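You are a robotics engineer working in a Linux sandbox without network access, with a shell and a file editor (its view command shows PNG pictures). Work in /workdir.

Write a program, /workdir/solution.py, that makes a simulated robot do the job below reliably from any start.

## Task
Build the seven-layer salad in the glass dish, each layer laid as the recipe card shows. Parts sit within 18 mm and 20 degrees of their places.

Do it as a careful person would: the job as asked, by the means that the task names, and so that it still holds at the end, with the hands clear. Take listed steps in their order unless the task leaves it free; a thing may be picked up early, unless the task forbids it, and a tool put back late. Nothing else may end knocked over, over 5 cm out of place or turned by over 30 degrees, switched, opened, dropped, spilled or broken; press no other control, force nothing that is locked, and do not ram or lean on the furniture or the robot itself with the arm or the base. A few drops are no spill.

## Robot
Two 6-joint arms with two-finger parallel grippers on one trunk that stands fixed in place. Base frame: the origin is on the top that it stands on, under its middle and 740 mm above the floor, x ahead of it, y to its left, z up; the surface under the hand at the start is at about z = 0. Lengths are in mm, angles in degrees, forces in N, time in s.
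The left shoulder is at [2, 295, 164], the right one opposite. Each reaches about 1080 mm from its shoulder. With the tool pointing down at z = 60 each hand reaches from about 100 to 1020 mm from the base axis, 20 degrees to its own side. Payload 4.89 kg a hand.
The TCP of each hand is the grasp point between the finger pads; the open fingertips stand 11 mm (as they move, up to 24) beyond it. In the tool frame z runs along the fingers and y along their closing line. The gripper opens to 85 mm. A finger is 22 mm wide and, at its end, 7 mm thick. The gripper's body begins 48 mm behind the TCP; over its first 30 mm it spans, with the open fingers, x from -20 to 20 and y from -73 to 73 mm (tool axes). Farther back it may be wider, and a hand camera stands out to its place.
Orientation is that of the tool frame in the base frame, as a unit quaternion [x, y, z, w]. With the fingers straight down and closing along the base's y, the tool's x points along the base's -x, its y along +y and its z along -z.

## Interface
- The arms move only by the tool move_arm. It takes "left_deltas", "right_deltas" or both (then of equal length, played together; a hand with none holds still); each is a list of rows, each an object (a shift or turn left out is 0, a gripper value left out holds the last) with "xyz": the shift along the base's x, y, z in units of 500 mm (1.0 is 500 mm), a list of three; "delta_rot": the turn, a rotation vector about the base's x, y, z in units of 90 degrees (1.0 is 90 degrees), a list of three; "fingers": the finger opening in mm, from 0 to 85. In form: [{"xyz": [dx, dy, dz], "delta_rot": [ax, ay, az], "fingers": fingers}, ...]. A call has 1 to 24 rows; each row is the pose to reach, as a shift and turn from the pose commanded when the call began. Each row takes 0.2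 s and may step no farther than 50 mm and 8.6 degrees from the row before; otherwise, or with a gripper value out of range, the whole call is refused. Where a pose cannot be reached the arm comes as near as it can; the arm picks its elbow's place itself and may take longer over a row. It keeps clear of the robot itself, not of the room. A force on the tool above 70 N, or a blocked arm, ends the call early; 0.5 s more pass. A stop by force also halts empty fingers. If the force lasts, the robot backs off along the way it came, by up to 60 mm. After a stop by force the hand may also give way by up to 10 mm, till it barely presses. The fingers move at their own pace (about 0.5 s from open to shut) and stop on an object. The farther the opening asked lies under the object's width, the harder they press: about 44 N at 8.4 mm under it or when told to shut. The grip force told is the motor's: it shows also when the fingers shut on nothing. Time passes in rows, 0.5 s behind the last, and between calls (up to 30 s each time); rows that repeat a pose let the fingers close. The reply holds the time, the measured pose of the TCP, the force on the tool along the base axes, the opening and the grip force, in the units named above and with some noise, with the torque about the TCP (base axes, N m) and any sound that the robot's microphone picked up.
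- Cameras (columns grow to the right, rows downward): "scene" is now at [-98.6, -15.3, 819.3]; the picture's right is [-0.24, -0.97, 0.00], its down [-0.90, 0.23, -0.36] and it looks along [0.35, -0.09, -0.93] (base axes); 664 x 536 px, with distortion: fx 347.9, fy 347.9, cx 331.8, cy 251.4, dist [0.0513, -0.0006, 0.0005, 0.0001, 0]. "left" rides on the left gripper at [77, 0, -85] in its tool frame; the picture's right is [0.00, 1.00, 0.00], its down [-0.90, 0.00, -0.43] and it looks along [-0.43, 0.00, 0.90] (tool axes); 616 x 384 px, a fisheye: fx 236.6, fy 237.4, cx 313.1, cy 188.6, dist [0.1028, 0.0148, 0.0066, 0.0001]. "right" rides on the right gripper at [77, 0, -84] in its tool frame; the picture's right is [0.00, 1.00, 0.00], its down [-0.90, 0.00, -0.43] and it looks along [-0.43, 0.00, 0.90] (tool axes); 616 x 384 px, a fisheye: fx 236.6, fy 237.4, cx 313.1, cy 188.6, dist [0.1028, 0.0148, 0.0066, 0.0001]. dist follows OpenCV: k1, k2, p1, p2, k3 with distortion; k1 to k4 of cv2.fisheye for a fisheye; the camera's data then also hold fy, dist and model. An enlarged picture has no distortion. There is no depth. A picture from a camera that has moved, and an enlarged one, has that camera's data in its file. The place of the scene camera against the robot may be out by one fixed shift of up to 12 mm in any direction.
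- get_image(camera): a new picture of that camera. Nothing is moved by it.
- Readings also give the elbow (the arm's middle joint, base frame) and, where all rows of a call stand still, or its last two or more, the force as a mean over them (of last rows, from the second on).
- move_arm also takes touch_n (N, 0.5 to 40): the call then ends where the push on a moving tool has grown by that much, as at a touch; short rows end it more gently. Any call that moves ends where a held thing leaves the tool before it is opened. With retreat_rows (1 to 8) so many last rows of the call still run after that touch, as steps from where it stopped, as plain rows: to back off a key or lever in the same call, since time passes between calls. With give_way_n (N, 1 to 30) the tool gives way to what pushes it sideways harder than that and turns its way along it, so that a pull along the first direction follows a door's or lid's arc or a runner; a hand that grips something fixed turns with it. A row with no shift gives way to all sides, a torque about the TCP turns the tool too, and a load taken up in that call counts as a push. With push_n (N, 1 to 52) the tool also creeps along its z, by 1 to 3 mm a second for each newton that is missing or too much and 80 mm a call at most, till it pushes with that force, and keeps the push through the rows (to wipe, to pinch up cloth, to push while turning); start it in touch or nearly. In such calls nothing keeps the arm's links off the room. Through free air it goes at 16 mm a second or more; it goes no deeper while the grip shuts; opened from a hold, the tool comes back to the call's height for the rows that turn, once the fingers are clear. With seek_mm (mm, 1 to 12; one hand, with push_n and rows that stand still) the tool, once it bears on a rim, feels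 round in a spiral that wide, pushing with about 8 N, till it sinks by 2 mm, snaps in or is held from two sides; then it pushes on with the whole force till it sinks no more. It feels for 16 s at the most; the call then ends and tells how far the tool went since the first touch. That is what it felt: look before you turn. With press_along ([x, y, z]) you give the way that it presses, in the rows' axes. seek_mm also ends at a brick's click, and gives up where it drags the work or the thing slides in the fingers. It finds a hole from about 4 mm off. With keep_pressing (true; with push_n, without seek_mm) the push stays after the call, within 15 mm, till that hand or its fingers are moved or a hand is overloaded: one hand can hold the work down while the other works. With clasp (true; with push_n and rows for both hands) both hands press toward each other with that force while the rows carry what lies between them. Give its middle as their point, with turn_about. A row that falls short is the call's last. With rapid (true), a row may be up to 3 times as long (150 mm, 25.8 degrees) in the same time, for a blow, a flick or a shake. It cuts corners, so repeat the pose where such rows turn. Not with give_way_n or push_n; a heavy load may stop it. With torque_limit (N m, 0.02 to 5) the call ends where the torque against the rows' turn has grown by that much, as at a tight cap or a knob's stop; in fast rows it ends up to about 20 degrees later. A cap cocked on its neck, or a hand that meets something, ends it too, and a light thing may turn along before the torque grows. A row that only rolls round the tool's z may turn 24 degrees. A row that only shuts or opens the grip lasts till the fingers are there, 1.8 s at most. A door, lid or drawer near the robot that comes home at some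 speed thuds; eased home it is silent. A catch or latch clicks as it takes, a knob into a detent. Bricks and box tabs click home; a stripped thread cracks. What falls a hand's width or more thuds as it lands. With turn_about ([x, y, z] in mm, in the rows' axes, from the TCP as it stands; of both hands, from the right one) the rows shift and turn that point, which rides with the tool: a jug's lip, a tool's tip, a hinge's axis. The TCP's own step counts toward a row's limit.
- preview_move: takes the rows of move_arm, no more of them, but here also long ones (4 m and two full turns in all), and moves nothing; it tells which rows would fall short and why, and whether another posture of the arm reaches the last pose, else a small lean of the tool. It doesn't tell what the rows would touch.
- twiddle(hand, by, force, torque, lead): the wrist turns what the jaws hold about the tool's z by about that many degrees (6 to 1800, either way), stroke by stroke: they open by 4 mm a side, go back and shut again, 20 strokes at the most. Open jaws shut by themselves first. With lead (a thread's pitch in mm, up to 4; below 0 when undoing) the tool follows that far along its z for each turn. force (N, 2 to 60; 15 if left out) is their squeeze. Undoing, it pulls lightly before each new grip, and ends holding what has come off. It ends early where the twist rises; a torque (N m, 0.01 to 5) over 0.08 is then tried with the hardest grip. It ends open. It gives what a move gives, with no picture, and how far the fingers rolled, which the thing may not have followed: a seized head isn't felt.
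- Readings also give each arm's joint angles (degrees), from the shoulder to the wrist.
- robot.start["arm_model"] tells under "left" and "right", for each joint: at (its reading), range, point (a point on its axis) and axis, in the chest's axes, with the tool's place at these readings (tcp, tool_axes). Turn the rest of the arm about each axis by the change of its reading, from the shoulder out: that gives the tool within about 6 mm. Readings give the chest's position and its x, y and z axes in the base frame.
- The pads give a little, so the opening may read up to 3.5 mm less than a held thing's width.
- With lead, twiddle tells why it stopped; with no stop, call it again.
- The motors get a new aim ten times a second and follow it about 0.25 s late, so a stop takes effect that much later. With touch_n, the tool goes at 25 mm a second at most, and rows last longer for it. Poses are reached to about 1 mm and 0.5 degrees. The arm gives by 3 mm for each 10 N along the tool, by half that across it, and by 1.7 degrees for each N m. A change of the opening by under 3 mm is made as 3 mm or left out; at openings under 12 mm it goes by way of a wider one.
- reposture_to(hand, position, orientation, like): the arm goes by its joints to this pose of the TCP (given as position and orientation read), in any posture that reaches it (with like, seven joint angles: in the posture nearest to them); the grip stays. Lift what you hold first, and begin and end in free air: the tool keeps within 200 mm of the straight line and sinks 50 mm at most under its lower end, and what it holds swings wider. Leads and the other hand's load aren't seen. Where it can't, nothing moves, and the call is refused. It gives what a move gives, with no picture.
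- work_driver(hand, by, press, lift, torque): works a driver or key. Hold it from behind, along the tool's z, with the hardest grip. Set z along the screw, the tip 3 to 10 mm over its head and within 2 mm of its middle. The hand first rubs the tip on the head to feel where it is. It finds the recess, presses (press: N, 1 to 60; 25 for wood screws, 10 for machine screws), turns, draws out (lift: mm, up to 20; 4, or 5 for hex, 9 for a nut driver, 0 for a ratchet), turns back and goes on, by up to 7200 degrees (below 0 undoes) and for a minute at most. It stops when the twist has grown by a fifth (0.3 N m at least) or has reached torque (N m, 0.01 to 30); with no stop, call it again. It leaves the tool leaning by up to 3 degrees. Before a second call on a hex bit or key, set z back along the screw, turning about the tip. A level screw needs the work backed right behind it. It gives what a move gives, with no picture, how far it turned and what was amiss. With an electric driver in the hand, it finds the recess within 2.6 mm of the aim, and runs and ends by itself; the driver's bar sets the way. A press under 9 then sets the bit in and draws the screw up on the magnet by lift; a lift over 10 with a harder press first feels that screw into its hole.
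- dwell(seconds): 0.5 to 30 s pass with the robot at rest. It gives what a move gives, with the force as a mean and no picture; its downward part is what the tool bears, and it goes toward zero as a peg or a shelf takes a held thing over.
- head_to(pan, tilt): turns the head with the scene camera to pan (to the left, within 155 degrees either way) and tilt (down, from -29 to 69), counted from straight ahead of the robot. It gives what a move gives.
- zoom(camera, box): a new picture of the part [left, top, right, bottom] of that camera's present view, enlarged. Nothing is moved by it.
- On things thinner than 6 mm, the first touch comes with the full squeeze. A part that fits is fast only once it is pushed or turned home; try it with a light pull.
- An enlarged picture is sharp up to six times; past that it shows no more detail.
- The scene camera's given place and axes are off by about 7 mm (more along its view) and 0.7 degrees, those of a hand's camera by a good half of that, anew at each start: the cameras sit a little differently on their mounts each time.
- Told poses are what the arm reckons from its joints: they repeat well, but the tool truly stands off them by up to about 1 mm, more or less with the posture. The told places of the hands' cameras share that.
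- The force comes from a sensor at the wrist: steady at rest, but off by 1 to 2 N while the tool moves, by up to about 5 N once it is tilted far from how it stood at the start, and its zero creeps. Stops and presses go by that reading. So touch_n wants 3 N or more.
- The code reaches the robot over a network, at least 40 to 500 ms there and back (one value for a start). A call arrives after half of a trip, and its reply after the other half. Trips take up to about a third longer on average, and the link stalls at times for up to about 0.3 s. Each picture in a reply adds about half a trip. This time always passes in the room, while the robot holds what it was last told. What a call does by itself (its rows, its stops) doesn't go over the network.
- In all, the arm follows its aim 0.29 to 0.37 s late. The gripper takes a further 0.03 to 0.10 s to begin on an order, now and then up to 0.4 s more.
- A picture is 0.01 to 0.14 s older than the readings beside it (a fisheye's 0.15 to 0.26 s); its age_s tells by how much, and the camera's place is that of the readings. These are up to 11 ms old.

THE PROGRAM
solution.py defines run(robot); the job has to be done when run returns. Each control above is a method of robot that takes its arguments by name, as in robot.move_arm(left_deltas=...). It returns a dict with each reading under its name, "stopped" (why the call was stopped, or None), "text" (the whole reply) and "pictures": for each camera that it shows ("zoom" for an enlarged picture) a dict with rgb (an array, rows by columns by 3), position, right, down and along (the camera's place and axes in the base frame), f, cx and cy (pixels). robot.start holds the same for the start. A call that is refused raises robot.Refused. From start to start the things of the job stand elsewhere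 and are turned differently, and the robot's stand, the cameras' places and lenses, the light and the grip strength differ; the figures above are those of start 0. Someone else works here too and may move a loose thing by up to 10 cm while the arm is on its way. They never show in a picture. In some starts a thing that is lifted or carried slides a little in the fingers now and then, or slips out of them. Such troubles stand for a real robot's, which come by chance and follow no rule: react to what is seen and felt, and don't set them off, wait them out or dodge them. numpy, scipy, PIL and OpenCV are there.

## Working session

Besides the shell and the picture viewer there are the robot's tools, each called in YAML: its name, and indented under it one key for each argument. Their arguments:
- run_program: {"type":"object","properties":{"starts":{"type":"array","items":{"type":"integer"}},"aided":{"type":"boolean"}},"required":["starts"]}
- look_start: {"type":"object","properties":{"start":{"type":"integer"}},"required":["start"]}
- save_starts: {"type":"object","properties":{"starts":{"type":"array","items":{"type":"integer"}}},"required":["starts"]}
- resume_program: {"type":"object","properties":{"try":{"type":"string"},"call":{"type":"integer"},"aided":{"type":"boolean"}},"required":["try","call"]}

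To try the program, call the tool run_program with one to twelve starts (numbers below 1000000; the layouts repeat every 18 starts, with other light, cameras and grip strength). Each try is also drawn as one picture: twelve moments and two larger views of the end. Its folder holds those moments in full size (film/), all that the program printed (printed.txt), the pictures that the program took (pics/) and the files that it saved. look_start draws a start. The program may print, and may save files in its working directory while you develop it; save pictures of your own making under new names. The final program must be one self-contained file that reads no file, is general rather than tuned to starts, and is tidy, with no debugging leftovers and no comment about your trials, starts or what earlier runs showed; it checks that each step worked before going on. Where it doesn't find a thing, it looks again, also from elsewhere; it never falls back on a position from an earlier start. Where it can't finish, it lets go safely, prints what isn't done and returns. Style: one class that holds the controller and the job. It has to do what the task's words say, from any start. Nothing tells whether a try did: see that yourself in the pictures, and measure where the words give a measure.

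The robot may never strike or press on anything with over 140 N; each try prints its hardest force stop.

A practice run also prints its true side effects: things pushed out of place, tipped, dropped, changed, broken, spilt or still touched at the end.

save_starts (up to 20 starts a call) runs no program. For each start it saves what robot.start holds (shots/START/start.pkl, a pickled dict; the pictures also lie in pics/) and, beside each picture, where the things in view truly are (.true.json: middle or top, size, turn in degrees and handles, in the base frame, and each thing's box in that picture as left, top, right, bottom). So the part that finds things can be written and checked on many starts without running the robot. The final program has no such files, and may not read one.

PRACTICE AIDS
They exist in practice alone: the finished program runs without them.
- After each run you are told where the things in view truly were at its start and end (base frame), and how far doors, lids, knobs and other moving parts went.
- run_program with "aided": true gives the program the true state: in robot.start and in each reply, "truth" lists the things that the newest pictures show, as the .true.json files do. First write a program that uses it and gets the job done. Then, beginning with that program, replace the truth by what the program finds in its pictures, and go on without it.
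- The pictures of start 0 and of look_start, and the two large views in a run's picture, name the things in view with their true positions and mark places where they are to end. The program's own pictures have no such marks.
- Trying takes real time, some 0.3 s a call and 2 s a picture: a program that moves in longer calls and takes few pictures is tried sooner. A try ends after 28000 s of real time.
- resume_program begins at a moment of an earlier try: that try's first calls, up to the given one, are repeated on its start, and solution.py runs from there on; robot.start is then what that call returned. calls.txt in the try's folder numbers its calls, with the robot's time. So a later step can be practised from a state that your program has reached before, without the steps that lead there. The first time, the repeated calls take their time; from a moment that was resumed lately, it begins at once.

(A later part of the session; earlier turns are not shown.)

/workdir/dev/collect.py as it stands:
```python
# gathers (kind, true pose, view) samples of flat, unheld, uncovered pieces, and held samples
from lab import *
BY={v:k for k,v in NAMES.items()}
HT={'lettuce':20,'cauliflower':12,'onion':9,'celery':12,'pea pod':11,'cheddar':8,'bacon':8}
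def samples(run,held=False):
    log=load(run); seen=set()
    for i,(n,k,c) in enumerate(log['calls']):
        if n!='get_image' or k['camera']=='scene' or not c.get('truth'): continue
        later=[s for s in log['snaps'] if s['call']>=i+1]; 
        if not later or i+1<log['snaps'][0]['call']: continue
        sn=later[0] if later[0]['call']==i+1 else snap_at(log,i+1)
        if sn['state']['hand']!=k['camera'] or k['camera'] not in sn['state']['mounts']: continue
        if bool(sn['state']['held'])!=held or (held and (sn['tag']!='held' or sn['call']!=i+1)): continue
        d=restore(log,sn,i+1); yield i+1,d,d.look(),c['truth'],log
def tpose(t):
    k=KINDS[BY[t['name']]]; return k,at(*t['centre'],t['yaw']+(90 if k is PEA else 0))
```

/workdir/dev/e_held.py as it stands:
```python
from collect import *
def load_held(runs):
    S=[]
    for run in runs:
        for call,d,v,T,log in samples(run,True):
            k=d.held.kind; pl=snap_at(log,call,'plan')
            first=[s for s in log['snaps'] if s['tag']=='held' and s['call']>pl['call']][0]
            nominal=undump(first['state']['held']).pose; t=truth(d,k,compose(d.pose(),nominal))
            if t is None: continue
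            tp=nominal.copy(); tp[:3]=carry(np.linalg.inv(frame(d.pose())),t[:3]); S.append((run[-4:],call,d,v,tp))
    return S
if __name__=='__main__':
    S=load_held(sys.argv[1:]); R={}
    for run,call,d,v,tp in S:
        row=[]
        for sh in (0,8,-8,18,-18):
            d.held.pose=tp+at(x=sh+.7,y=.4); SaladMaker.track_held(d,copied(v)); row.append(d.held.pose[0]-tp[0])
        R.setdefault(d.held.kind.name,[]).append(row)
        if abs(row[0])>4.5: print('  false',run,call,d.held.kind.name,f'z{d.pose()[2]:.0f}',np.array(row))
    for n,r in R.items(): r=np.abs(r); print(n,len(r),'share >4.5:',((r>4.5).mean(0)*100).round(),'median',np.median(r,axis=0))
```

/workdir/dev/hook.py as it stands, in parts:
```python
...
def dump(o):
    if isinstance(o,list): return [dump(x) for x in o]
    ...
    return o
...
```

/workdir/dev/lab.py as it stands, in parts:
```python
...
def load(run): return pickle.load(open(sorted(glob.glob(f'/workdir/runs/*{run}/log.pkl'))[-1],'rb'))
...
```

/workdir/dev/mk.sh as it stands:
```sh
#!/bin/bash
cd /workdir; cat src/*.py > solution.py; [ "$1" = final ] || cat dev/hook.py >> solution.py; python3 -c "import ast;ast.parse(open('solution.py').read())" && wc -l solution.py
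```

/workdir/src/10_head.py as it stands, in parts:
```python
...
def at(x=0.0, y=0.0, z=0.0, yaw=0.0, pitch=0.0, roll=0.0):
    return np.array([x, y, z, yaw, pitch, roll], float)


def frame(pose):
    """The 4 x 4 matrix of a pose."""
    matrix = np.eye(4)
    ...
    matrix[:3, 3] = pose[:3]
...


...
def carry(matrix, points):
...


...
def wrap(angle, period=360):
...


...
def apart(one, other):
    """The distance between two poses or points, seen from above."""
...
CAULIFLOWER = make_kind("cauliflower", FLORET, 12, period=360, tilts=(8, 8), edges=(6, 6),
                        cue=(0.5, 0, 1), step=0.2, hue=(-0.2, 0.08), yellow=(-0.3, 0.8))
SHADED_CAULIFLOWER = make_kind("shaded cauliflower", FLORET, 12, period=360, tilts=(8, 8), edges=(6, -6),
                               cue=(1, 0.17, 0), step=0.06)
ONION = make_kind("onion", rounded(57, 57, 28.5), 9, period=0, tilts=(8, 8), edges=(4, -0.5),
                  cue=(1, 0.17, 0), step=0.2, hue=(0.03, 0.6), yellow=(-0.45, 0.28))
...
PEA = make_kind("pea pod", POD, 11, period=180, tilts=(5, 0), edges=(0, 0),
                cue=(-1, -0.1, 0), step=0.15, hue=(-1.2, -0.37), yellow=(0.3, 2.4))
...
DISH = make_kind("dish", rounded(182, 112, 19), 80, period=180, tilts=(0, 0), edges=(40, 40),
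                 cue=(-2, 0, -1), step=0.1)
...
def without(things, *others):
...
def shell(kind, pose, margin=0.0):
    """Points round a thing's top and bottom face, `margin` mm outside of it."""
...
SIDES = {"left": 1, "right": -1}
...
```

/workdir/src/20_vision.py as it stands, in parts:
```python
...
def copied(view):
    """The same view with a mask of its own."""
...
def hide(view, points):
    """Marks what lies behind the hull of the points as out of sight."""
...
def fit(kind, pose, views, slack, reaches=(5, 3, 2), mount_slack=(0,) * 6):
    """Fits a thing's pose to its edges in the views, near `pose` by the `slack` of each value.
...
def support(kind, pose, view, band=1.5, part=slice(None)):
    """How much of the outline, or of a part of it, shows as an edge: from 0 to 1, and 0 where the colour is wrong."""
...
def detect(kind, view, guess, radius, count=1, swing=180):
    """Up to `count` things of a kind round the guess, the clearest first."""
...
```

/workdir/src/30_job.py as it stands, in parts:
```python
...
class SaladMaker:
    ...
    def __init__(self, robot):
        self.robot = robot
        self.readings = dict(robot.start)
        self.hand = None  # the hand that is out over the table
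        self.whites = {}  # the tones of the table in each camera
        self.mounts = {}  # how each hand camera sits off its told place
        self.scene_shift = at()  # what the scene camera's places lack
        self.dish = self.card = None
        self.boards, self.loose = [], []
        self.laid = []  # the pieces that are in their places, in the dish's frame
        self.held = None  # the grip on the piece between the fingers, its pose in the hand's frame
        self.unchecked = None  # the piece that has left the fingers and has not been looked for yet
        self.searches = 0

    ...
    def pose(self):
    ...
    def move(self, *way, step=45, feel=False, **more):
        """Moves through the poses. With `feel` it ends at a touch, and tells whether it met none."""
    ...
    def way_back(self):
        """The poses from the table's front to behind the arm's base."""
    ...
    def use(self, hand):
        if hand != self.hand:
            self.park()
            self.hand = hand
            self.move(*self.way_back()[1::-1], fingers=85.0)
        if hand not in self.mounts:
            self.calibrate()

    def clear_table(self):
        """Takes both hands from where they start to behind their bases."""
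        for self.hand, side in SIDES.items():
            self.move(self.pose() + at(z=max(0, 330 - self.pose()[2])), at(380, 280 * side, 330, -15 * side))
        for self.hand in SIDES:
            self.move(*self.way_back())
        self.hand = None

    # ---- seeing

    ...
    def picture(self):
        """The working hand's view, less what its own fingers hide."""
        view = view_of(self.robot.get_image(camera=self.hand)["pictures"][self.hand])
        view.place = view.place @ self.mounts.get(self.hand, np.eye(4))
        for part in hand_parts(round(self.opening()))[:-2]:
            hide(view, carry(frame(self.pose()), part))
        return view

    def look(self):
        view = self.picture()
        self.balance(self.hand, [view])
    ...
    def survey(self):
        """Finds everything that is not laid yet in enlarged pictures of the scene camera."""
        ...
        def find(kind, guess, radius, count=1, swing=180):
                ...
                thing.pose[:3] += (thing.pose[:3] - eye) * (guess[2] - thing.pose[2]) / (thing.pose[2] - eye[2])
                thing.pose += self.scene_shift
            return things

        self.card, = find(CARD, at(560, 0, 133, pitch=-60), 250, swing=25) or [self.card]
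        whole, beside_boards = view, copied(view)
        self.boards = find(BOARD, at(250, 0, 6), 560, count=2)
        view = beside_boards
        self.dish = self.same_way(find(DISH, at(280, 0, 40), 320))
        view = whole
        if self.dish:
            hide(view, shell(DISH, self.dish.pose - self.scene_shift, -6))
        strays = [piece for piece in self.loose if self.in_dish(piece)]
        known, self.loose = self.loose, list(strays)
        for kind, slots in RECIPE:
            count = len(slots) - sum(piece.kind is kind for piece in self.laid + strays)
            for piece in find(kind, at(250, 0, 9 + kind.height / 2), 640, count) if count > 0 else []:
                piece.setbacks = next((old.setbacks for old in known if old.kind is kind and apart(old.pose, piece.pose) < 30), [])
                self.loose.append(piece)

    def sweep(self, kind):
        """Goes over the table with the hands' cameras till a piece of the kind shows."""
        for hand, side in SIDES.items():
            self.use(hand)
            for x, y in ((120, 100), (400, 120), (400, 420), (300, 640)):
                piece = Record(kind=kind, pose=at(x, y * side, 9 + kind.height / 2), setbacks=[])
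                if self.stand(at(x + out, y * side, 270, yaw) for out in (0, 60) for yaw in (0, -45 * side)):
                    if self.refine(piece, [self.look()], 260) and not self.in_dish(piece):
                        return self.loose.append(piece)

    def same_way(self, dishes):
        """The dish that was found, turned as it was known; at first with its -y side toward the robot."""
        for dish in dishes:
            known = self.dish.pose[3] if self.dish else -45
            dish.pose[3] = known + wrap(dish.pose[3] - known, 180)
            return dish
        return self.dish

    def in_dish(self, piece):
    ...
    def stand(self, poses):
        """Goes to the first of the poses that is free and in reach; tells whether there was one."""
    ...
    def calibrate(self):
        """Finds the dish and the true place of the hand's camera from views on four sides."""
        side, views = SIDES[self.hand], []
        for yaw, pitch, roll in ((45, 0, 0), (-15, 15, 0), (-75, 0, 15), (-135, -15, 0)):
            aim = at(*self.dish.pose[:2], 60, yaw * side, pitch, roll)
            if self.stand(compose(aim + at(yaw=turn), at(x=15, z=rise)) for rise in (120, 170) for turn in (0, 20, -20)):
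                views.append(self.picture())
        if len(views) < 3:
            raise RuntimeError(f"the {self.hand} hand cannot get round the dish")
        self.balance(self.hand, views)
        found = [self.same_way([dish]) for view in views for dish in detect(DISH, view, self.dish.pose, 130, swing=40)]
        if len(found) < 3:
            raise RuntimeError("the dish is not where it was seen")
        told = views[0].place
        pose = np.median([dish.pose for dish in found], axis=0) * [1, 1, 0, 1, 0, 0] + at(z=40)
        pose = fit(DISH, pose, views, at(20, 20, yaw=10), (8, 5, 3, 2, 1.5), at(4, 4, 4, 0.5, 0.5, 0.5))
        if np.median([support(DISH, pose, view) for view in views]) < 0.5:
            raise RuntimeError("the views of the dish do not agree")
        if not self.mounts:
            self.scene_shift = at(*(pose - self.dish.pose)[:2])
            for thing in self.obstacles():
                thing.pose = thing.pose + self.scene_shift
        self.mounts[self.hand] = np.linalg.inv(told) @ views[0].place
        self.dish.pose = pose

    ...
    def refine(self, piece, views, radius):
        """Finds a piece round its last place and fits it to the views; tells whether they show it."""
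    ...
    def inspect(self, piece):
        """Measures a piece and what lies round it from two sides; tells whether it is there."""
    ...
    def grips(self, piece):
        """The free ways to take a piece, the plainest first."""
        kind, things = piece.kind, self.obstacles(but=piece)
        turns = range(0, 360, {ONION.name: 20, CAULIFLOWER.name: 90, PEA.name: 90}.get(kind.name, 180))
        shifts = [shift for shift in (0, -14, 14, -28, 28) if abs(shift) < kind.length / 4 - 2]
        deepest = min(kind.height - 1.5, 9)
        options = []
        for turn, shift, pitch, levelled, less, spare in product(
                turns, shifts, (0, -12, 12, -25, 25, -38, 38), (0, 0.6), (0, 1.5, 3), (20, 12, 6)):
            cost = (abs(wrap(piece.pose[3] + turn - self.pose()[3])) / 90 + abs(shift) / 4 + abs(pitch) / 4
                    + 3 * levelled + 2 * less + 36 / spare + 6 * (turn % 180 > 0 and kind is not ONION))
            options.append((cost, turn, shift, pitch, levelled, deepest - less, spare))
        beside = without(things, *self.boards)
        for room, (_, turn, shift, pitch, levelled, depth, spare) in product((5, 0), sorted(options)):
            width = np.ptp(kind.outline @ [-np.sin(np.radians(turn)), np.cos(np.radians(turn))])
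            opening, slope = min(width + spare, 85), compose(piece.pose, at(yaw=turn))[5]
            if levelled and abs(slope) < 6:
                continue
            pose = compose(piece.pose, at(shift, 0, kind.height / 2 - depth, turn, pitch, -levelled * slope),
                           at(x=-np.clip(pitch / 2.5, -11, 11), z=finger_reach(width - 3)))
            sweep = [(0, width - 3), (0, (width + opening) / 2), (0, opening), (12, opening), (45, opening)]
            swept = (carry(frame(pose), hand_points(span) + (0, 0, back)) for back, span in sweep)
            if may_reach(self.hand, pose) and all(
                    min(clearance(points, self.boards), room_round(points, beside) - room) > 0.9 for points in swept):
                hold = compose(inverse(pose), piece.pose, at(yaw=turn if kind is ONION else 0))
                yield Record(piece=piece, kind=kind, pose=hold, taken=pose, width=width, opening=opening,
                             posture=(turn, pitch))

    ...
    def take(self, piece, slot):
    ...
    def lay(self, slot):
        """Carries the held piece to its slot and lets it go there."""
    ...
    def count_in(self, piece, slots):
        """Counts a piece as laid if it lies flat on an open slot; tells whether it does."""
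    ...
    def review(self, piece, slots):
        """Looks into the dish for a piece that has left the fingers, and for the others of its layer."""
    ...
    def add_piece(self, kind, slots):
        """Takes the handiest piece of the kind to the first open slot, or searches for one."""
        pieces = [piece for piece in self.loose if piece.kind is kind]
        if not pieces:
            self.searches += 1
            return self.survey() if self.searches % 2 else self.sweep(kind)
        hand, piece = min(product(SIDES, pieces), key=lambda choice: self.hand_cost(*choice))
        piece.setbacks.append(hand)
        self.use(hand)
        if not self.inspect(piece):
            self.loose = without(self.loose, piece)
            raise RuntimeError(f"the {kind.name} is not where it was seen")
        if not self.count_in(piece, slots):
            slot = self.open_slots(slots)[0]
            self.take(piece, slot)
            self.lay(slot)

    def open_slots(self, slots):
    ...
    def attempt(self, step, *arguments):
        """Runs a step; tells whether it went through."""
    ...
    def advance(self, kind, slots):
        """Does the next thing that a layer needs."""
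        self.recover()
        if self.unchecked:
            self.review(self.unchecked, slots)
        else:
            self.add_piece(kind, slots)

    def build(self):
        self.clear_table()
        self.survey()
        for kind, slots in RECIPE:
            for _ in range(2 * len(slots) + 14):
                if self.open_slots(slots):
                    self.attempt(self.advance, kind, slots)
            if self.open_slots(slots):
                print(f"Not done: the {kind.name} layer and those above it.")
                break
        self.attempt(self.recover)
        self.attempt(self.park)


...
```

```bash
cd /workdir && grep -n "" runs/013_start1011/trace.txt | sed -n '1,16p' | cut -c1-190; grep " 1[5-8][0-9] " runs/013_start1011/trace.txt | cut -c1-190 | head -30; grep "^ *\(38\|39\|40\)[0-9] " runs/011_start1012/trace.txt | cut -c1-190
```

```text
1:  11    14 survey dish74 card87 boar85 boar76 lett92 caul100 caul100 onio100 onio80 cele98 cele96 pea 85 pea 85 pea 83 ched98 baco87 baco78
2:  24    40 calib left [-5.5  3.1  0.2  0.   0.1 -0.2] shift [32.5 -5.7] white [ 11.8 -29.2   0. ] at [290.    5.2  40.  -90.    0.    0. ] ERR [1.  0.2 0. ] yaw -0.0 tilt 0/0
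3:  24    40 == lettuce left [437.1 327.2  19.  -32.    8.6  -2.2]
4:  30    46   inspect True at [438.  332.   21.8 -32.2   8.6  -6.5] ERR [ 1.   1.  -0.2] yaw -0.2 tilt 11/10
5:  31    46   plan [442.  332.3  42.7 -32.2   8.6  -6.5] hold [  0.    0.  -21.3  -0.    0.   -0. ] open 77 0.1s
6:  36    55   fingers 48.2-> 55.8 21.5 [-0.6, -0.9, 2.6] z 43.7
7:  39    58   held [  0.    0.  -21.3  -0.    0.   -0. ] sup 0.64 w 55.8 f 21.6  ERR [-0.1  0.1  1.5] yaw -0.3 tilt 11/9
8:  43    61   held [  0.    0.  -21.3  -0.    0.   -0. ] sup 0.60 w 55.8 f 21.4  ERR [-0.1 -0.1  1.5] yaw -0.0 tilt 0/3
9:  43    61   dish True sup 0.70 at [290.3   6.   40.  -90.1   0.    0. ] ERR [1.3 1.  0. ] yaw -0.1 tilt 0/0
10:  47    66   held [  0.    0.  -21.3  -0.    0.   -0. ] sup 0.70 w 55.8 f 21.6  ERR [-0.2 -0.1  1.3] yaw 0.6 tilt 0/2
11:  49    70   fingers 62.2-> 62.8 0.2 [0.2, 0.0, -0.2] z 58.3
12:  54    74   dish True sup 0.77 at [289.7   5.1  40.  -90.    0.    0. ] ERR [0.7 0.1 0. ] yaw 0.0 tilt 0/0
13:  54    74   laid [-1.3 -0.2 -0.2]  ERR [-0.5  0.4  3.6] yaw -0.2 tilt 2/0
14:  54    74 == cauliflower left [385.7 148.3  15.  159.   -0.4   0.9]
15:  60    79   inspect True at [384.6 150.1  18.  159.6   0.   -0. ] ERR [0.6 0.1 0. ] yaw 0.6 tilt 0/0
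16:  61    79   plan [384.6 150.1  35.8 -20.4   0.    0. ] hold [   0.     0.   -17.8 -180.     0.     0. ] open 66 0.1s
 129   158   fingers 47.7-> 52.6 16.4 [0.1, 0.9, 2.9] z 34.7
 132   161   held [ -0.   -0.  -17.4   0.    0.    0. ] sup 0.51 w 52.6 f 16.8  ERR [0.1 0.1 0.9] yaw -0.0 tilt 0/0
 136   164   held [ -0.   -0.  -17.4   0.    0.    0. ] sup 0.47 w 52.6 f 16.2  ERR [0.7 0.4 0.9] yaw 0.0 tilt 0/0
 136   164   dish True sup 0.74 at [289.    2.5  40.  -89.8   0.    0. ] ERR [-0.  -0.5  0. ] yaw 0.2 tilt 0/0
 140   169   held [ -0.   -0.  -17.4   0.    0.    0. ] sup 0.66 w 52.6 f 17.3  ERR [ 0.4 -0.1  0.3] yaw 0.0 tilt 0/0
 142   172   fingers 61.7-> 62.0 0.1 [-0.1, -0.4, -0.3] z 60.5
 147   177   dish True sup 0.75 at [289.3   2.6  40.  -89.8   0.    0. ] ERR [ 0.3 -0.4  0. ] yaw 0.2 tilt 0/0
 147   177   laid [-36.1   0.7  90.1]  ERR [ 0.8  0.7 -0.5] yaw -0.0 tilt 0/0
 147   177 == onion left [ 438.7 -188.9   13.5    0.    18.1   -2.1]
 153   182   inspect True at [ 441.5 -189.8   14.4    0.    21.3   -0. ] ERR [0.5 1.2 0.4] yaw 0.0 tilt 21/21
 154   182   plan [ 448.4 -189.6   31.    19.7    8.1    7.2] hold [ -4.2   0.  -17.5  -0.   12.   -0. ] open 77 0.3s
 159   190   fingers 47.7-> 53.0 20.0 [-0.5, 0.2, 0.1] z 31.8
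 162   193   held [ -4.2   0.  -17.5  -0.   12.   -0. ] sup 0.65 w 53.0 f 20.1  ERR [1.5 0.3 0.5] yaw -0.0 tilt 21/22
 166   196   held [ -4.2   0.  -17.5  -0.   12.   -0. ] sup 0.64 w 53.0 f 19.6  ERR [0.4 0.  0.6] yaw -0.0 tilt 0/0
 166   196   dish True sup 0.79 at [288.4   3.2  40.  -89.7   0.    0. ] ERR [-0.6  0.2  0. ] yaw 0.3 tilt 0/0
 170   201   held [ -4.2   0.  -17.5  -0.   12.   -0. ] sup 0.67 w 53.0 f 20.6  ERR [ 0.9 -0.5  0.8] yaw -0.0 tilt 0/1
 172   205   fingers 61.7-> 62.0 0.0 [0.5, 0.1, 0.7] z 62.2
 177   209   dish True sup 0.82 at [288.8   4.3  40.  -89.9   0.    0. ] ERR [-0.2  1.3  0. ] yaw 0.1 tilt 0/0
 177   209   laid [-35.3   0.7  90.1]  ERR [ 0.4  1.6 -0.5] yaw -0.0 tilt 0/0
 177   209   laid [36.  -0.7 90.1]  ERR [ 0.1  0.3 -0.5] yaw 0.0 tilt 0/0
 177   209 == celery left [331.1 317.2  15.  -90.9   1.    0. ]
 183   215   inspect True at [329.  318.9  18.  -91.    0.   -0. ] ERR [1.  0.9 0. ] yaw 0.0 tilt 0/0
 184   215   plan [329.  318.9  39.4 -91.    0.    0. ] hold [  0.    0.  -21.4  -0.    0.    0. ] open 40 0.1s
 189   223   fingers 11.5-> 19.5 17.4 [0.3, 0.0, 0.1] z 39.2
 383   472   inspect True at [ 237.6 -503.3   17.5  -28.5   -0.    -0. ] ERR [-0.4  1.7 -0.5] yaw -0.5 tilt 0/0
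 384   472     preview: right hand would fall short: row 4, 5 (row 4: the arm would meet the robot's body; short by 352.0 mm and 50.0 degrees; another posture of the arm reac
 385   472     preview: right hand would fall short: row 6, 7 (row 6: the arm would meet the robot's body; short by 352.0 mm and 50.0 degrees; another posture of the arm reac
 386   472     preview: right hand would fall short: row 9, 10 (row 9: the arm would meet the robot's body; short by 352.0 mm and 50.0 degrees; another posture of the arm rea
 387   472     preview: right hand would fall short: row 4, 5, 6 (row 4: the arm would meet the robot's body; short by 145.0 mm and 41.0 degrees; another posture of the arm r
 388   472     preview: right hand would fall short: row 6, 7, 8 (row 6: the arm would meet the robot's body; short by 145.0 mm and 41.0 degrees; another posture of the arm r
 389   472     preview: right hand would fall short: row 9, 10, 11 (row 9: the arm would meet the robot's body; short by 145.0 mm and 41.0 degrees; another posture of the arm
 390   472     preview: right hand would fall short: row 4, 5 (row 4: the arm would meet the robot's body; short by 300.0 mm and 43.0 degrees; another posture of the arm reac
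 391   472     preview: right hand would fall short: row 6, 7 (row 6: the arm would meet the robot's body; short by 300.0 mm and 43.0 degrees; another posture of the arm reac
 392   472     preview: right hand would fall short: row 9, 10 (row 9: the arm would meet the robot's body; short by 300.0 mm and 43.0 degrees; another posture of the arm rea
 393   472   plan [ 238.7 -503.9   40.4  -28.5   25.    -0. ] hold [  8.5  -0.  -21.3  -0.  -25.   -0. ] open 35 0.4s
 398   482   fingers 6.0-> 15.2 23.6 [-0.2, 0.0, 0.3] z 40.4
 401   485   held [  8.5  -0.  -21.3  -0.  -25.   -0. ] sup 0.74 w 15.2 f 23.7  ERR [-0.6  0.3  0.1] yaw -0.3 tilt 0/1
 402   485     preview: right hand would fall short: row 1, 2 (row 1: the arm would meet the robot's body; short by 316.0 mm and 45.0 degrees; another posture of the arm reac
 403   485     preview: right hand would fall short: row 2, 3, 4 (row 2: the arm would meet the robot's body; short by 329.0 mm and 47.0 degrees; another posture of the arm r
 407   490   held [  8.5  -0.  -21.3  -0.  -25.   -0. ] sup 0.00 w 15.2 f 24.1  ERR [-0.2 -1.1 -0.5] yaw -0.8 tilt 25/24
 407   490   dish True sup 1.00 at [174.  -83.6  40.    0.4   0.    0. ] ERR [0.  0.4 0. ] yaw -0.6 tilt 0/0
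```

```bash
cd /workdir/dev && cat > e_held2.py <<'EOF'
from e_held import *
import multiprocessing as mp
S=load_held(sys.argv[1:])
def one(i):
    run,call,d,v,tp=S[i]; out=[]
    kind = SHADED_CAULIFLOWER if d.held.kind is CAULIFLOWER else d.held.kind
    hand, own = frame(d.pose()), copied(v); own.place = np.linalg.inv(hand) @ v.place
    ends=np.abs(kind.normals[:,0])>0.7
    for sh in (0,9,-9,20,-20):
        known=tp+at(x=sh+.7,y=.4)
        slack = at(8, 1, 0.4, 10 * (kind is SHADED_CAULIFLOWER), 4)
        starts = [known + at(x=shift) for shift in (0, -12, 12, -24, 24) if abs(shift) < kind.length / 2]
        poses = [known]+[fit(kind, pose, [own], slack, (7, 4, 2.5)) for pose in starts]
        out.append([(p-known,p[0]-tp[0],support(kind,p,own),support(kind,p,own,part=ends),support(kind,p,own,2.5),support(kind,p,own,2.5,part=ends)) for p in poses])
    return run,call,d.held.kind.name,d.pose()[2],out
with mp.Pool(2) as P: R=P.map(one,range(len(S)))
pickle.dump(R,open('/workdir/tmp/held.pkl','wb'))
EOF
time python3 e_held2.py 011_start1009 011_start1010 011_start1012 011_start1015 013_start1009 013_start1011 013_start1013 013_start1014
```

```text
real	1m58.363s
user	3m41.946s
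sys	0m2.234s
```

```bash
cd /workdir/dev && cat > e_held3.py <<'EOF'
import pickle,numpy as np
np.set_printoptions(precision=2,suppress=True,linewidth=200)
R=pickle.load(open('/workdir/tmp/held.pkl','rb'))
for w,margin,least,pen in [(0,0,.5,.002),(.5,.1,.5,.002),(.5,.15,.5,.002),(.5,.2,.5,.002),(.5,.25,.5,.002),(.5,.2,.4,.002),(.5,.2,.55,.004),(.7,.25,.5,.002),(.7,.3,.5,.002),(1,.35,.5,.002)]:
    D={}
    for run,call,name,z,out in R:
        row=[]
        for c in out:
            sc=np.array([(1-w)*x[2]+w*x[3] for x in c]); 
            sc[0]=(1-w)*c[0][4]+w*c[0][5]
            adj=sc-pen*np.array([np.hypot(*x[0][:2]) for x in c]); b=1+np.argmax(adj[1:])
            row.append(c[b][1] if adj[b]>=least and adj[b]>sc[0]+margin else c[0][1])
        D.setdefault(name,[]).append(row)
    print(w,margin,least,pen)
    print('   ',' | '.join(f"{n[:4]} {(np.abs(r)[:,0]>4.5).sum()}/{len(r)} m{(np.abs(r)[:,1:]>5).mean()*100:.0f}" for n,r in D.items()))
EOF
python3 e_held3.py
```

```text
0 0 0.5 0.002
    lett 0/24 m6 | caul 0/48 m16 | onio 0/48 m7 | cele 2/56 m30 | pea  0/63 m28 | ched 0/9 m25 | baco 0/18 m44
0.5 0.1 0.5 0.002
    lett 0/24 m4 | caul 0/48 m20 | onio 0/48 m7 | cele 0/56 m9 | pea  0/63 m29 | ched 0/9 m0 | baco 0/18 m4
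0.5 0.15 0.5 0.002
    lett 0/24 m4 | caul 0/48 m20 | onio 0/48 m7 | cele 0/56 m13 | pea  0/63 m29 | ched 0/9 m0 | baco 0/18 m7
0.5 0.2 0.5 0.002
    lett 0/24 m4 | caul 0/48 m20 | onio 0/48 m10 | cele 0/56 m20 | pea  0/63 m30 | ched 0/9 m0 | baco 0/18 m10
0.5 0.25 0.5 0.002
    lett 0/24 m7 | caul 0/48 m21 | onio 0/48 m14 | cele 0/56 m30 | pea  0/63 m30 | ched 0/9 m0 | baco 0/18 m17
0.5 0.2 0.4 0.002
    lett 0/24 m4 | caul 0/48 m11 | onio 0/48 m10 | cele 0/56 m20 | pea  0/63 m30 | ched 0/9 m0 | baco 0/18 m10
0.5 0.2 0.55 0.004
    lett 0/24 m4 | caul 0/48 m29 | onio 0/48 m16 | cele 0/56 m24 | pea  0/63 m30 | ched 0/9 m3 | baco 0/18 m18
0.7 0.25 0.5 0.002
    lett 0/24 m4 | caul 0/48 m22 | onio 0/48 m14 | cele 0/56 m18 | pea  0/63 m30 | ched 0/9 m0 | baco 0/18 m11
0.7 0.3 0.5 0.002
    lett 0/24 m6 | caul 0/48 m23 | onio 0/48 m18 | cele 0/56 m26 | pea  0/63 m31 | ched 0/9 m0 | baco 0/18 m14
1 0.35 0.5 0.002
    lett 0/24 m6 | caul 0/48 m26 | onio 0/48 m24 | cele 0/56 m22 | pea  0/63 m32 | ched 0/9 m0 | baco 0/18 m15
```

```bash
cd /workdir && grep -h "  move:" runs/*/trace.txt | cut -c1-260 | sed 's/{.*//' | head -40
```

```text
  77   109     move: stopped in row 7 (right hand): the force on the tool changed by as much as was asked; the commanded pose now lies on the row's line, as far along as the tool got [] 
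 119   159     move: stopped in row 3 (right hand): the force on the tool changed by as much as was asked; the commanded pose now lies on the row's line, as far along as the tool got [] 
 158   203     move: stopped in row 4 (right hand): the force on the tool changed by as much as was asked; the commanded pose now lies on the row's line, as far along as the tool got [] 
 466   566     move: stopped in row 7 (left hand): the force on the tool changed by as much as was asked; the commanded pose now lies on the row's line, as far along as the tool got [] 
 304   432     move: stopped in row 6 (right hand): the force on the tool changed by as much as was asked; the commanded pose now lies on the row's line, as far along as the tool got [] 
 448   635     move: stopped in row 2 (right hand): the held thing left the tool; the commanded pose is now the measured one [] 
 512   737     move: stopped in row 2 (right hand): the held thing left the tool; the commanded pose is now the measured one [] 
 594   869     move: stopped in row 2 (left hand): the held thing left the tool; the commanded pose is now the measured one [] 
 626   919     move: stopped in row 2 (right hand): the held thing left the tool; the commanded pose is now the measured one [] 
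 640   937     move: stopped in row 2 (right hand): the held thing left the tool; the commanded pose is now the measured one [] 
 117   153     move: stopped in row 7 (right hand): the force on the tool changed by as much as was asked; the commanded pose now lies on the row's line, as far along as the tool got [] 
 132   178     move: stopped in row 8 (left hand): the force on the tool changed by as much as was asked; the commanded pose now lies on the row's line, as far along as the tool got [] 
 210   272     move: stopped in row 7 (left hand): the force on the tool changed by as much as was asked; the commanded pose now lies on the row's line, as far along as the tool got [] 
 282   362     move: stopped in row 5 (right hand): the force on the tool changed by as much as was asked; the commanded pose now lies on the row's line, as far along as the tool got [] 
 248   363     move: stopped in row 4 (right hand): the held thing left the tool; the commanded pose is now the measured one [] 
 299   444     move: stopped in row 3 (right hand): the held thing left the tool; the commanded pose is now the measured one [] 
 186   278     move: stopped in row 5 (right hand): the force on the tool changed by as much as was asked; the commanded pose now lies on the row's line, as far along as the tool got [] 
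 294   364     move: stopped in row 4 (right hand): the held thing left the tool; the commanded pose is now the measured one [] 
 438   510     move: stopped in row 3 (right hand): the held thing left the tool; the commanded pose is now the measured one [] 
 236   271     move: stopped in row 3 (right hand): the held thing left the tool; the commanded pose is now the measured one [] 
```

```bash
cd /workdir && python3 - <<'EOF'
import re
p='src/30_job.py'; s=open(p).read()
def rep(a,b):
    global s
    assert s.count(a)==1,(s.count(a),a)
    s=s.replace(a,b)
rep('''        slack = at(8, 1, 0.4, 10 * (kind is SHADED_CAULIFLOWER), 4)
        starts = [known + at(x=shift) for shift in (0, -12, 12, -24, 24, -36, 36) if abs(shift) < kind.length / 2]
        poses = [fit(kind, pose, [own], slack, (7, 4, 2.5)) for pose in starts]
        scores = [support(kind, pose, own) - 0.002 * apart(pose, known) for pose in poses]
        best = poses[np.argmax(scores)]
        if max(scores) >= 0.5 and (np.abs(best - known) > at(3, 3, 3, 4, 7, 7)).any():
            self.held.pose = best
        hide(view, carry(hand, shell(kind, best if max(scores) >= 0.5 else known, 3)))
''','''        slack, ends = at(8, 1, 0.4, 10 * (kind is SHADED_CAULIFLOWER), 4), np.abs(kind.normals[:, 0]) > 0.7

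        def merit(pose, band=1.5):
            shown = support(kind, pose, own, band) + support(kind, pose, own, band, ends)
            return shown / 2 - 0.002 * apart(pose, known)

        starts = [known + at(x=shift) for shift in (0, -12, 12, -24, 24) if abs(shift) < kind.length / 2]
        best = max((fit(kind, pose, [own], slack, (7, 4, 2.5)) for pose in starts), key=merit)
        if merit(best) > max(0.5, merit(known, 2.5) + 0.12):
            self.held.pose = best
        hide(view, carry(hand, shell(kind, self.held.pose, 3.5)))
''')
rep('''        self.dish = self.card = None
''','''        self.dish = Record(kind=DISH, pose=at(280, 0, 40, -45))  # the middle of the search, till it is found
        self.dish_lost = True
        self.card = None
''')
rep('''            self.move(*self.way_back()[1::-1], fingers=85.0)
        if hand not in self.mounts:
            self.calibrate()
''','''            self.move(*self.way_back()[1::-1], fingers=85.0)
''')
rep('''        for self.hand, side in SIDES.items():
            self.move(self.pose() + at(z=max(0, 330 - self.pose()[2])), at(380, 280 * side, 330, -15 * side))
        for self.hand in SIDES:
            self.move(*self.way_back())
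''','''        for hand, side in SIDES.items():
            self.hand = hand
            self.move(self.pose() + at(z=max(0, 330 - self.pose()[2])), at(380, 280 * side, 330, -15 * side))
        for hand in SIDES:
            self.hand = hand
            self.move(*self.way_back())
''')
rep('''        self.dish = self.same_way(find(DISH, at(280, 0, 40), 320))
        view = whole
        if self.dish:
            hide(view, shell(DISH, self.dish.pose - self.scene_shift, -6))
''','''        for dish in find(DISH, at(280, 0, 40), 320):
            self.dish.pose, self.dish_lost = self.same_way(dish.pose), False
            hide(whole, shell(DISH, self.dish.pose - self.scene_shift, -6))
        view = whole
''')
rep('''        """Goes over the table with the hands' cameras till a piece of the kind shows."""
''','''        """Goes over the table with the hands' cameras till the dish or a piece of the kind shows."""
''')
rep('''                piece = Record(kind=kind, pose=at(x, y * side, 9 + kind.height / 2), setbacks=[])
                if self.stand(at(x + out, y * side, 270, yaw) for out in (0, 60) for yaw in (0, -45 * side)):
                    if self.refine(piece, [self.look()], 260) and not self.in_dish(piece):
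                        return self.loose.append(piece)

    def same_way(self, dishes):
        """The dish that was found, turned as it was known; at first with its -y side toward the robot."""
        for dish in dishes:
            known = self.dish.pose[3] if self.dish else -45
            dish.pose[3] = known + wrap(dish.pose[3] - known, 180)
            return dish
        return self.dish
''','''                if not self.stand(at(x + out, y * side, 270, yaw) for out in (0, 60) for yaw in (0, -45 * side)):
                    continue
                view, piece = self.look(), Record(kind=kind, pose=at(x, y * side, 9 + kind.height / 2), setbacks=[])
                if kind is DISH:
                    for dish in detect(DISH, view, at(x, y * side, 40), 260):
                        self.dish.pose, self.dish_lost = self.same_way(dish.pose), False
                        return
                elif self.refine(piece, [view], 260) and not self.in_dish(piece):
                    self.loose.append(piece)
                    return

    def search_for(self, kind):
        """Searches with the scene camera and with the hands' cameras by turns."""
        self.searches += 1
        if self.searches % 2:
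            self.survey()
        else:
            self.sweep(kind)

    def same_way(self, pose):
        """A pose of the dish, upright on the table and with the same end ahead as it was known."""
        known = self.dish.pose[3]
        return at(*pose[:2], DISH.height / 2, known + wrap(pose[3] - known, 180))
''')
rep('''        found = [self.same_way([dish]) for view in views for dish in detect(DISH, view, self.dish.pose, 130, swing=40)]
        if len(found) < 3:
            raise RuntimeError("the dish is not where it was seen")
        told = views[0].place
        pose = np.median([dish.pose for dish in found], axis=0) * [1, 1, 0, 1, 0, 0] + at(z=40)
        pose = fit(DISH, pose, views, at(20, 20, yaw=10), (8, 5, 3, 2, 1.5), at(4, 4, 4, 0.5, 0.5, 0.5))
        if np.median([support(DISH, pose, view) for view in views]) < 0.5:
            raise RuntimeError("the views of the dish do not agree")
        if not self.mounts:
''','''        found = [self.same_way(dish.pose) for view in views for dish in detect(DISH, view, self.dish.pose, 130, 1, 40)]
        told, pose = views[0].place, np.median(found or [self.dish.pose], axis=0)
        pose = fit(DISH, pose, views, at(20, 20, yaw=10), (8, 5, 3, 2, 1.5), at(4, 4, 4, 0.5, 0.5, 0.5))
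        if np.median([support(DISH, pose, view) for view in views]) < 0.5:
            self.dish_lost = True
            raise RuntimeError("the dish is not where it was seen")
        if not self.mounts and apart(pose, self.dish.pose) < 50:
''')
rep('''                return view
        raise RuntimeError("the dish is not where it was seen")
''','''                return view
        self.dish_lost = True
        raise RuntimeError("the dish is not where it was seen")
''')
rep('''        turns = range(0, 360, {ONION.name: 20, CAULIFLOWER.name: 90, PEA.name: 90}.get(kind.name, 180))
''','''        by_the_ends = kind is CAULIFLOWER or kind is PEA and len(piece.setbacks) > 3
        turns = range(0, 360, 20 if kind is ONION else 90 if by_the_ends else 180)
''')
rep('''            self.searches += 1
            return self.survey() if self.searches % 2 else self.sweep(kind)
''','''            self.search_for(kind)
            return
''')
rep('''        if not self.inspect(piece):
            self.loose = without(self.loose, piece)
            raise RuntimeError(f"the {kind.name} is not where it was seen")
        if not self.count_in(piece, slots):
            slot = self.open_slots(slots)[0]
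            self.take(piece, slot)
            self.lay(slot)
''','''        if hand not in self.mounts:
            self.calibrate()
        seen = self.inspect(piece)
        if self.count_in(piece, slots):
            return
        if not seen:
            self.loose = without(self.loose, piece)
            raise RuntimeError(f"the {kind.name} is not where it was seen")
        slot = self.open_slots(slots)[0]
        self.take(piece, slot)
        self.lay(slot)
''')
rep('''        if self.unchecked:
            self.review(self.unchecked, slots)
''','''        if self.dish_lost:
            self.search_for(DISH)
        elif self.unchecked:
            self.review(self.unchecked, slots)
''')
rep('''        self.clear_table()
        self.survey()
        for kind''','''        if not self.attempt(self.clear_table):
            print("Not done: the whole salad, as the arms cannot move freely.")
            return
        for kind''')
open(p,'w').write(s)
EOF
cat > solution.py <<'EOF'
def run(robot):
    def show(r): print(r['left_position'], r['stopped'], [l for l in r['text'].split('\n') if not l.startswith(('left_','right_','chest','time'))])
    r=robot.move_arm(left_deltas=[{"xyz":[0,0,0.09*(i+1)]} for i in range(20)]); show(r)
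    r=robot.move_arm(left_deltas=[{"xyz":[0,0,-0.04*(i+1)]} for i in range(2)]); show(r)
    r=robot.move_arm(left_deltas=[{"xyz":[0,0,-0.04*(i+1)]} for i in range(2)]); show(r)
EOF
```

```text
(no output)
```

run_program:
  starts: [3]
  aided: true

```text
start 3: the program ran to its end; ended at 5 s after 3 calls; force stops 0; side effects: none; picture: runs/014_start3/film.png
truly, at the start (base frame, mm): glass dish middle [289.0, 5.0, 40.0], turned -90.0 degrees; iceberg slab middle [437.0, 331.0, 22.0], turned -32.0 degrees; cauliflower slice middle [384.0, 150.0, 18.0], turned 159.0 degrees; cauliflower slice middle [289.0, 153.0, 18.0], turned -161.0 degrees; onion slice middle [441.0, -191.0, 14.0], turned -78.0 degrees; onion slice middle [330.0, -154.0, 17.0], turned 65.0 degrees; celery stick middle [328.0, 318.0, 18.0], turned -91.0 degrees; celery stick middle [273.0, 312.0, 18.0], turned -89.0 degrees; pea pod middle [226.0, -389.0, 18.0], turned 71.0 degrees; pea pod middle [245.0, -297.0, 18.0], turned -89.0 degrees; pea pod middle [270.0, -219.0, 18.0], turned -3.0 degrees; cheddar slice middle [437.0, -322.0, 15.0], turned -112.0 degrees; bacon rasher middle [324.0, -304.0, 16.0], turned -90.0 degrees; bacon rasher middle [89.0, 158.0, 4.0], turned 105.0 degrees; recipe card middle [593.0, -11.0, 133.0], turned -92.0 degrees; prep board middle [319.0, -258.0, 6.0], turned -91.0 degrees
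truly, at the end (base frame, mm): glass dish middle [289.0, 5.0, 40.0], turned -90.0 degrees; iceberg slab middle [437.0, 331.0, 22.0], turned -32.0 degrees; cauliflower slice middle [384.0, 150.0, 18.0], turned 159.0 degrees; cauliflower slice middle [289.0, 153.0, 18.0], turned -161.0 degrees; onion slice middle [441.0, -191.0, 14.0], turned -78.0 degrees; onion slice middle [330.0, -154.0, 17.0], turned 65.0 degrees; celery stick middle [328.0, 318.0, 18.0], turned -91.0 degrees; celery stick middle [273.0, 312.0, 18.0], turned -89.0 degrees; pea pod middle [226.0, -389.0, 18.0], turned 71.0 degrees; pea pod middle [245.0, -297.0, 18.0], turned -89.0 degrees; pea pod middle [270.0, -219.0, 18.0], turned -3.0 degrees; cheddar slice middle [437.0, -322.0, 15.0], turned -112.0 degrees; bacon rasher middle [324.0, -304.0, 16.0], turned -90.0 degrees; bacon rasher middle [89.0, 158.0, 4.0], turned 105.0 degrees; recipe card middle [593.0, -11.0, 133.0], turned -92.0 degrees; prep board middle [319.0, -258.0, 6.0], turned -91.0 degrees
[540.9, 147.0, 614.1] None ['left hand out of reach, approached as far as the arm can: row 6 (row 6: joint 3 at its end (1 is at the shoulder); short by 21.0 mm and 0.0 degrees)', "left joints allow a turn about the tool's z of: [190.0, -160.0]", 'head pan, tilt: [-2.8, 66.0]']
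[541.1, 147.3, 572.9] None ["left joints allow a turn about the tool's z of: [190.0, -160.0]", 'head pan, tilt: [-2.8, 66.0]']
[541.2, 147.0, 532.7] None ["left joints allow a turn about the tool's z of: [190.0, -160.0]", 'head pan, tilt: [-2.8, 66.0]']
```

```bash
cd /workdir && dev/mk.sh
```

```text
1199 solution.py
```

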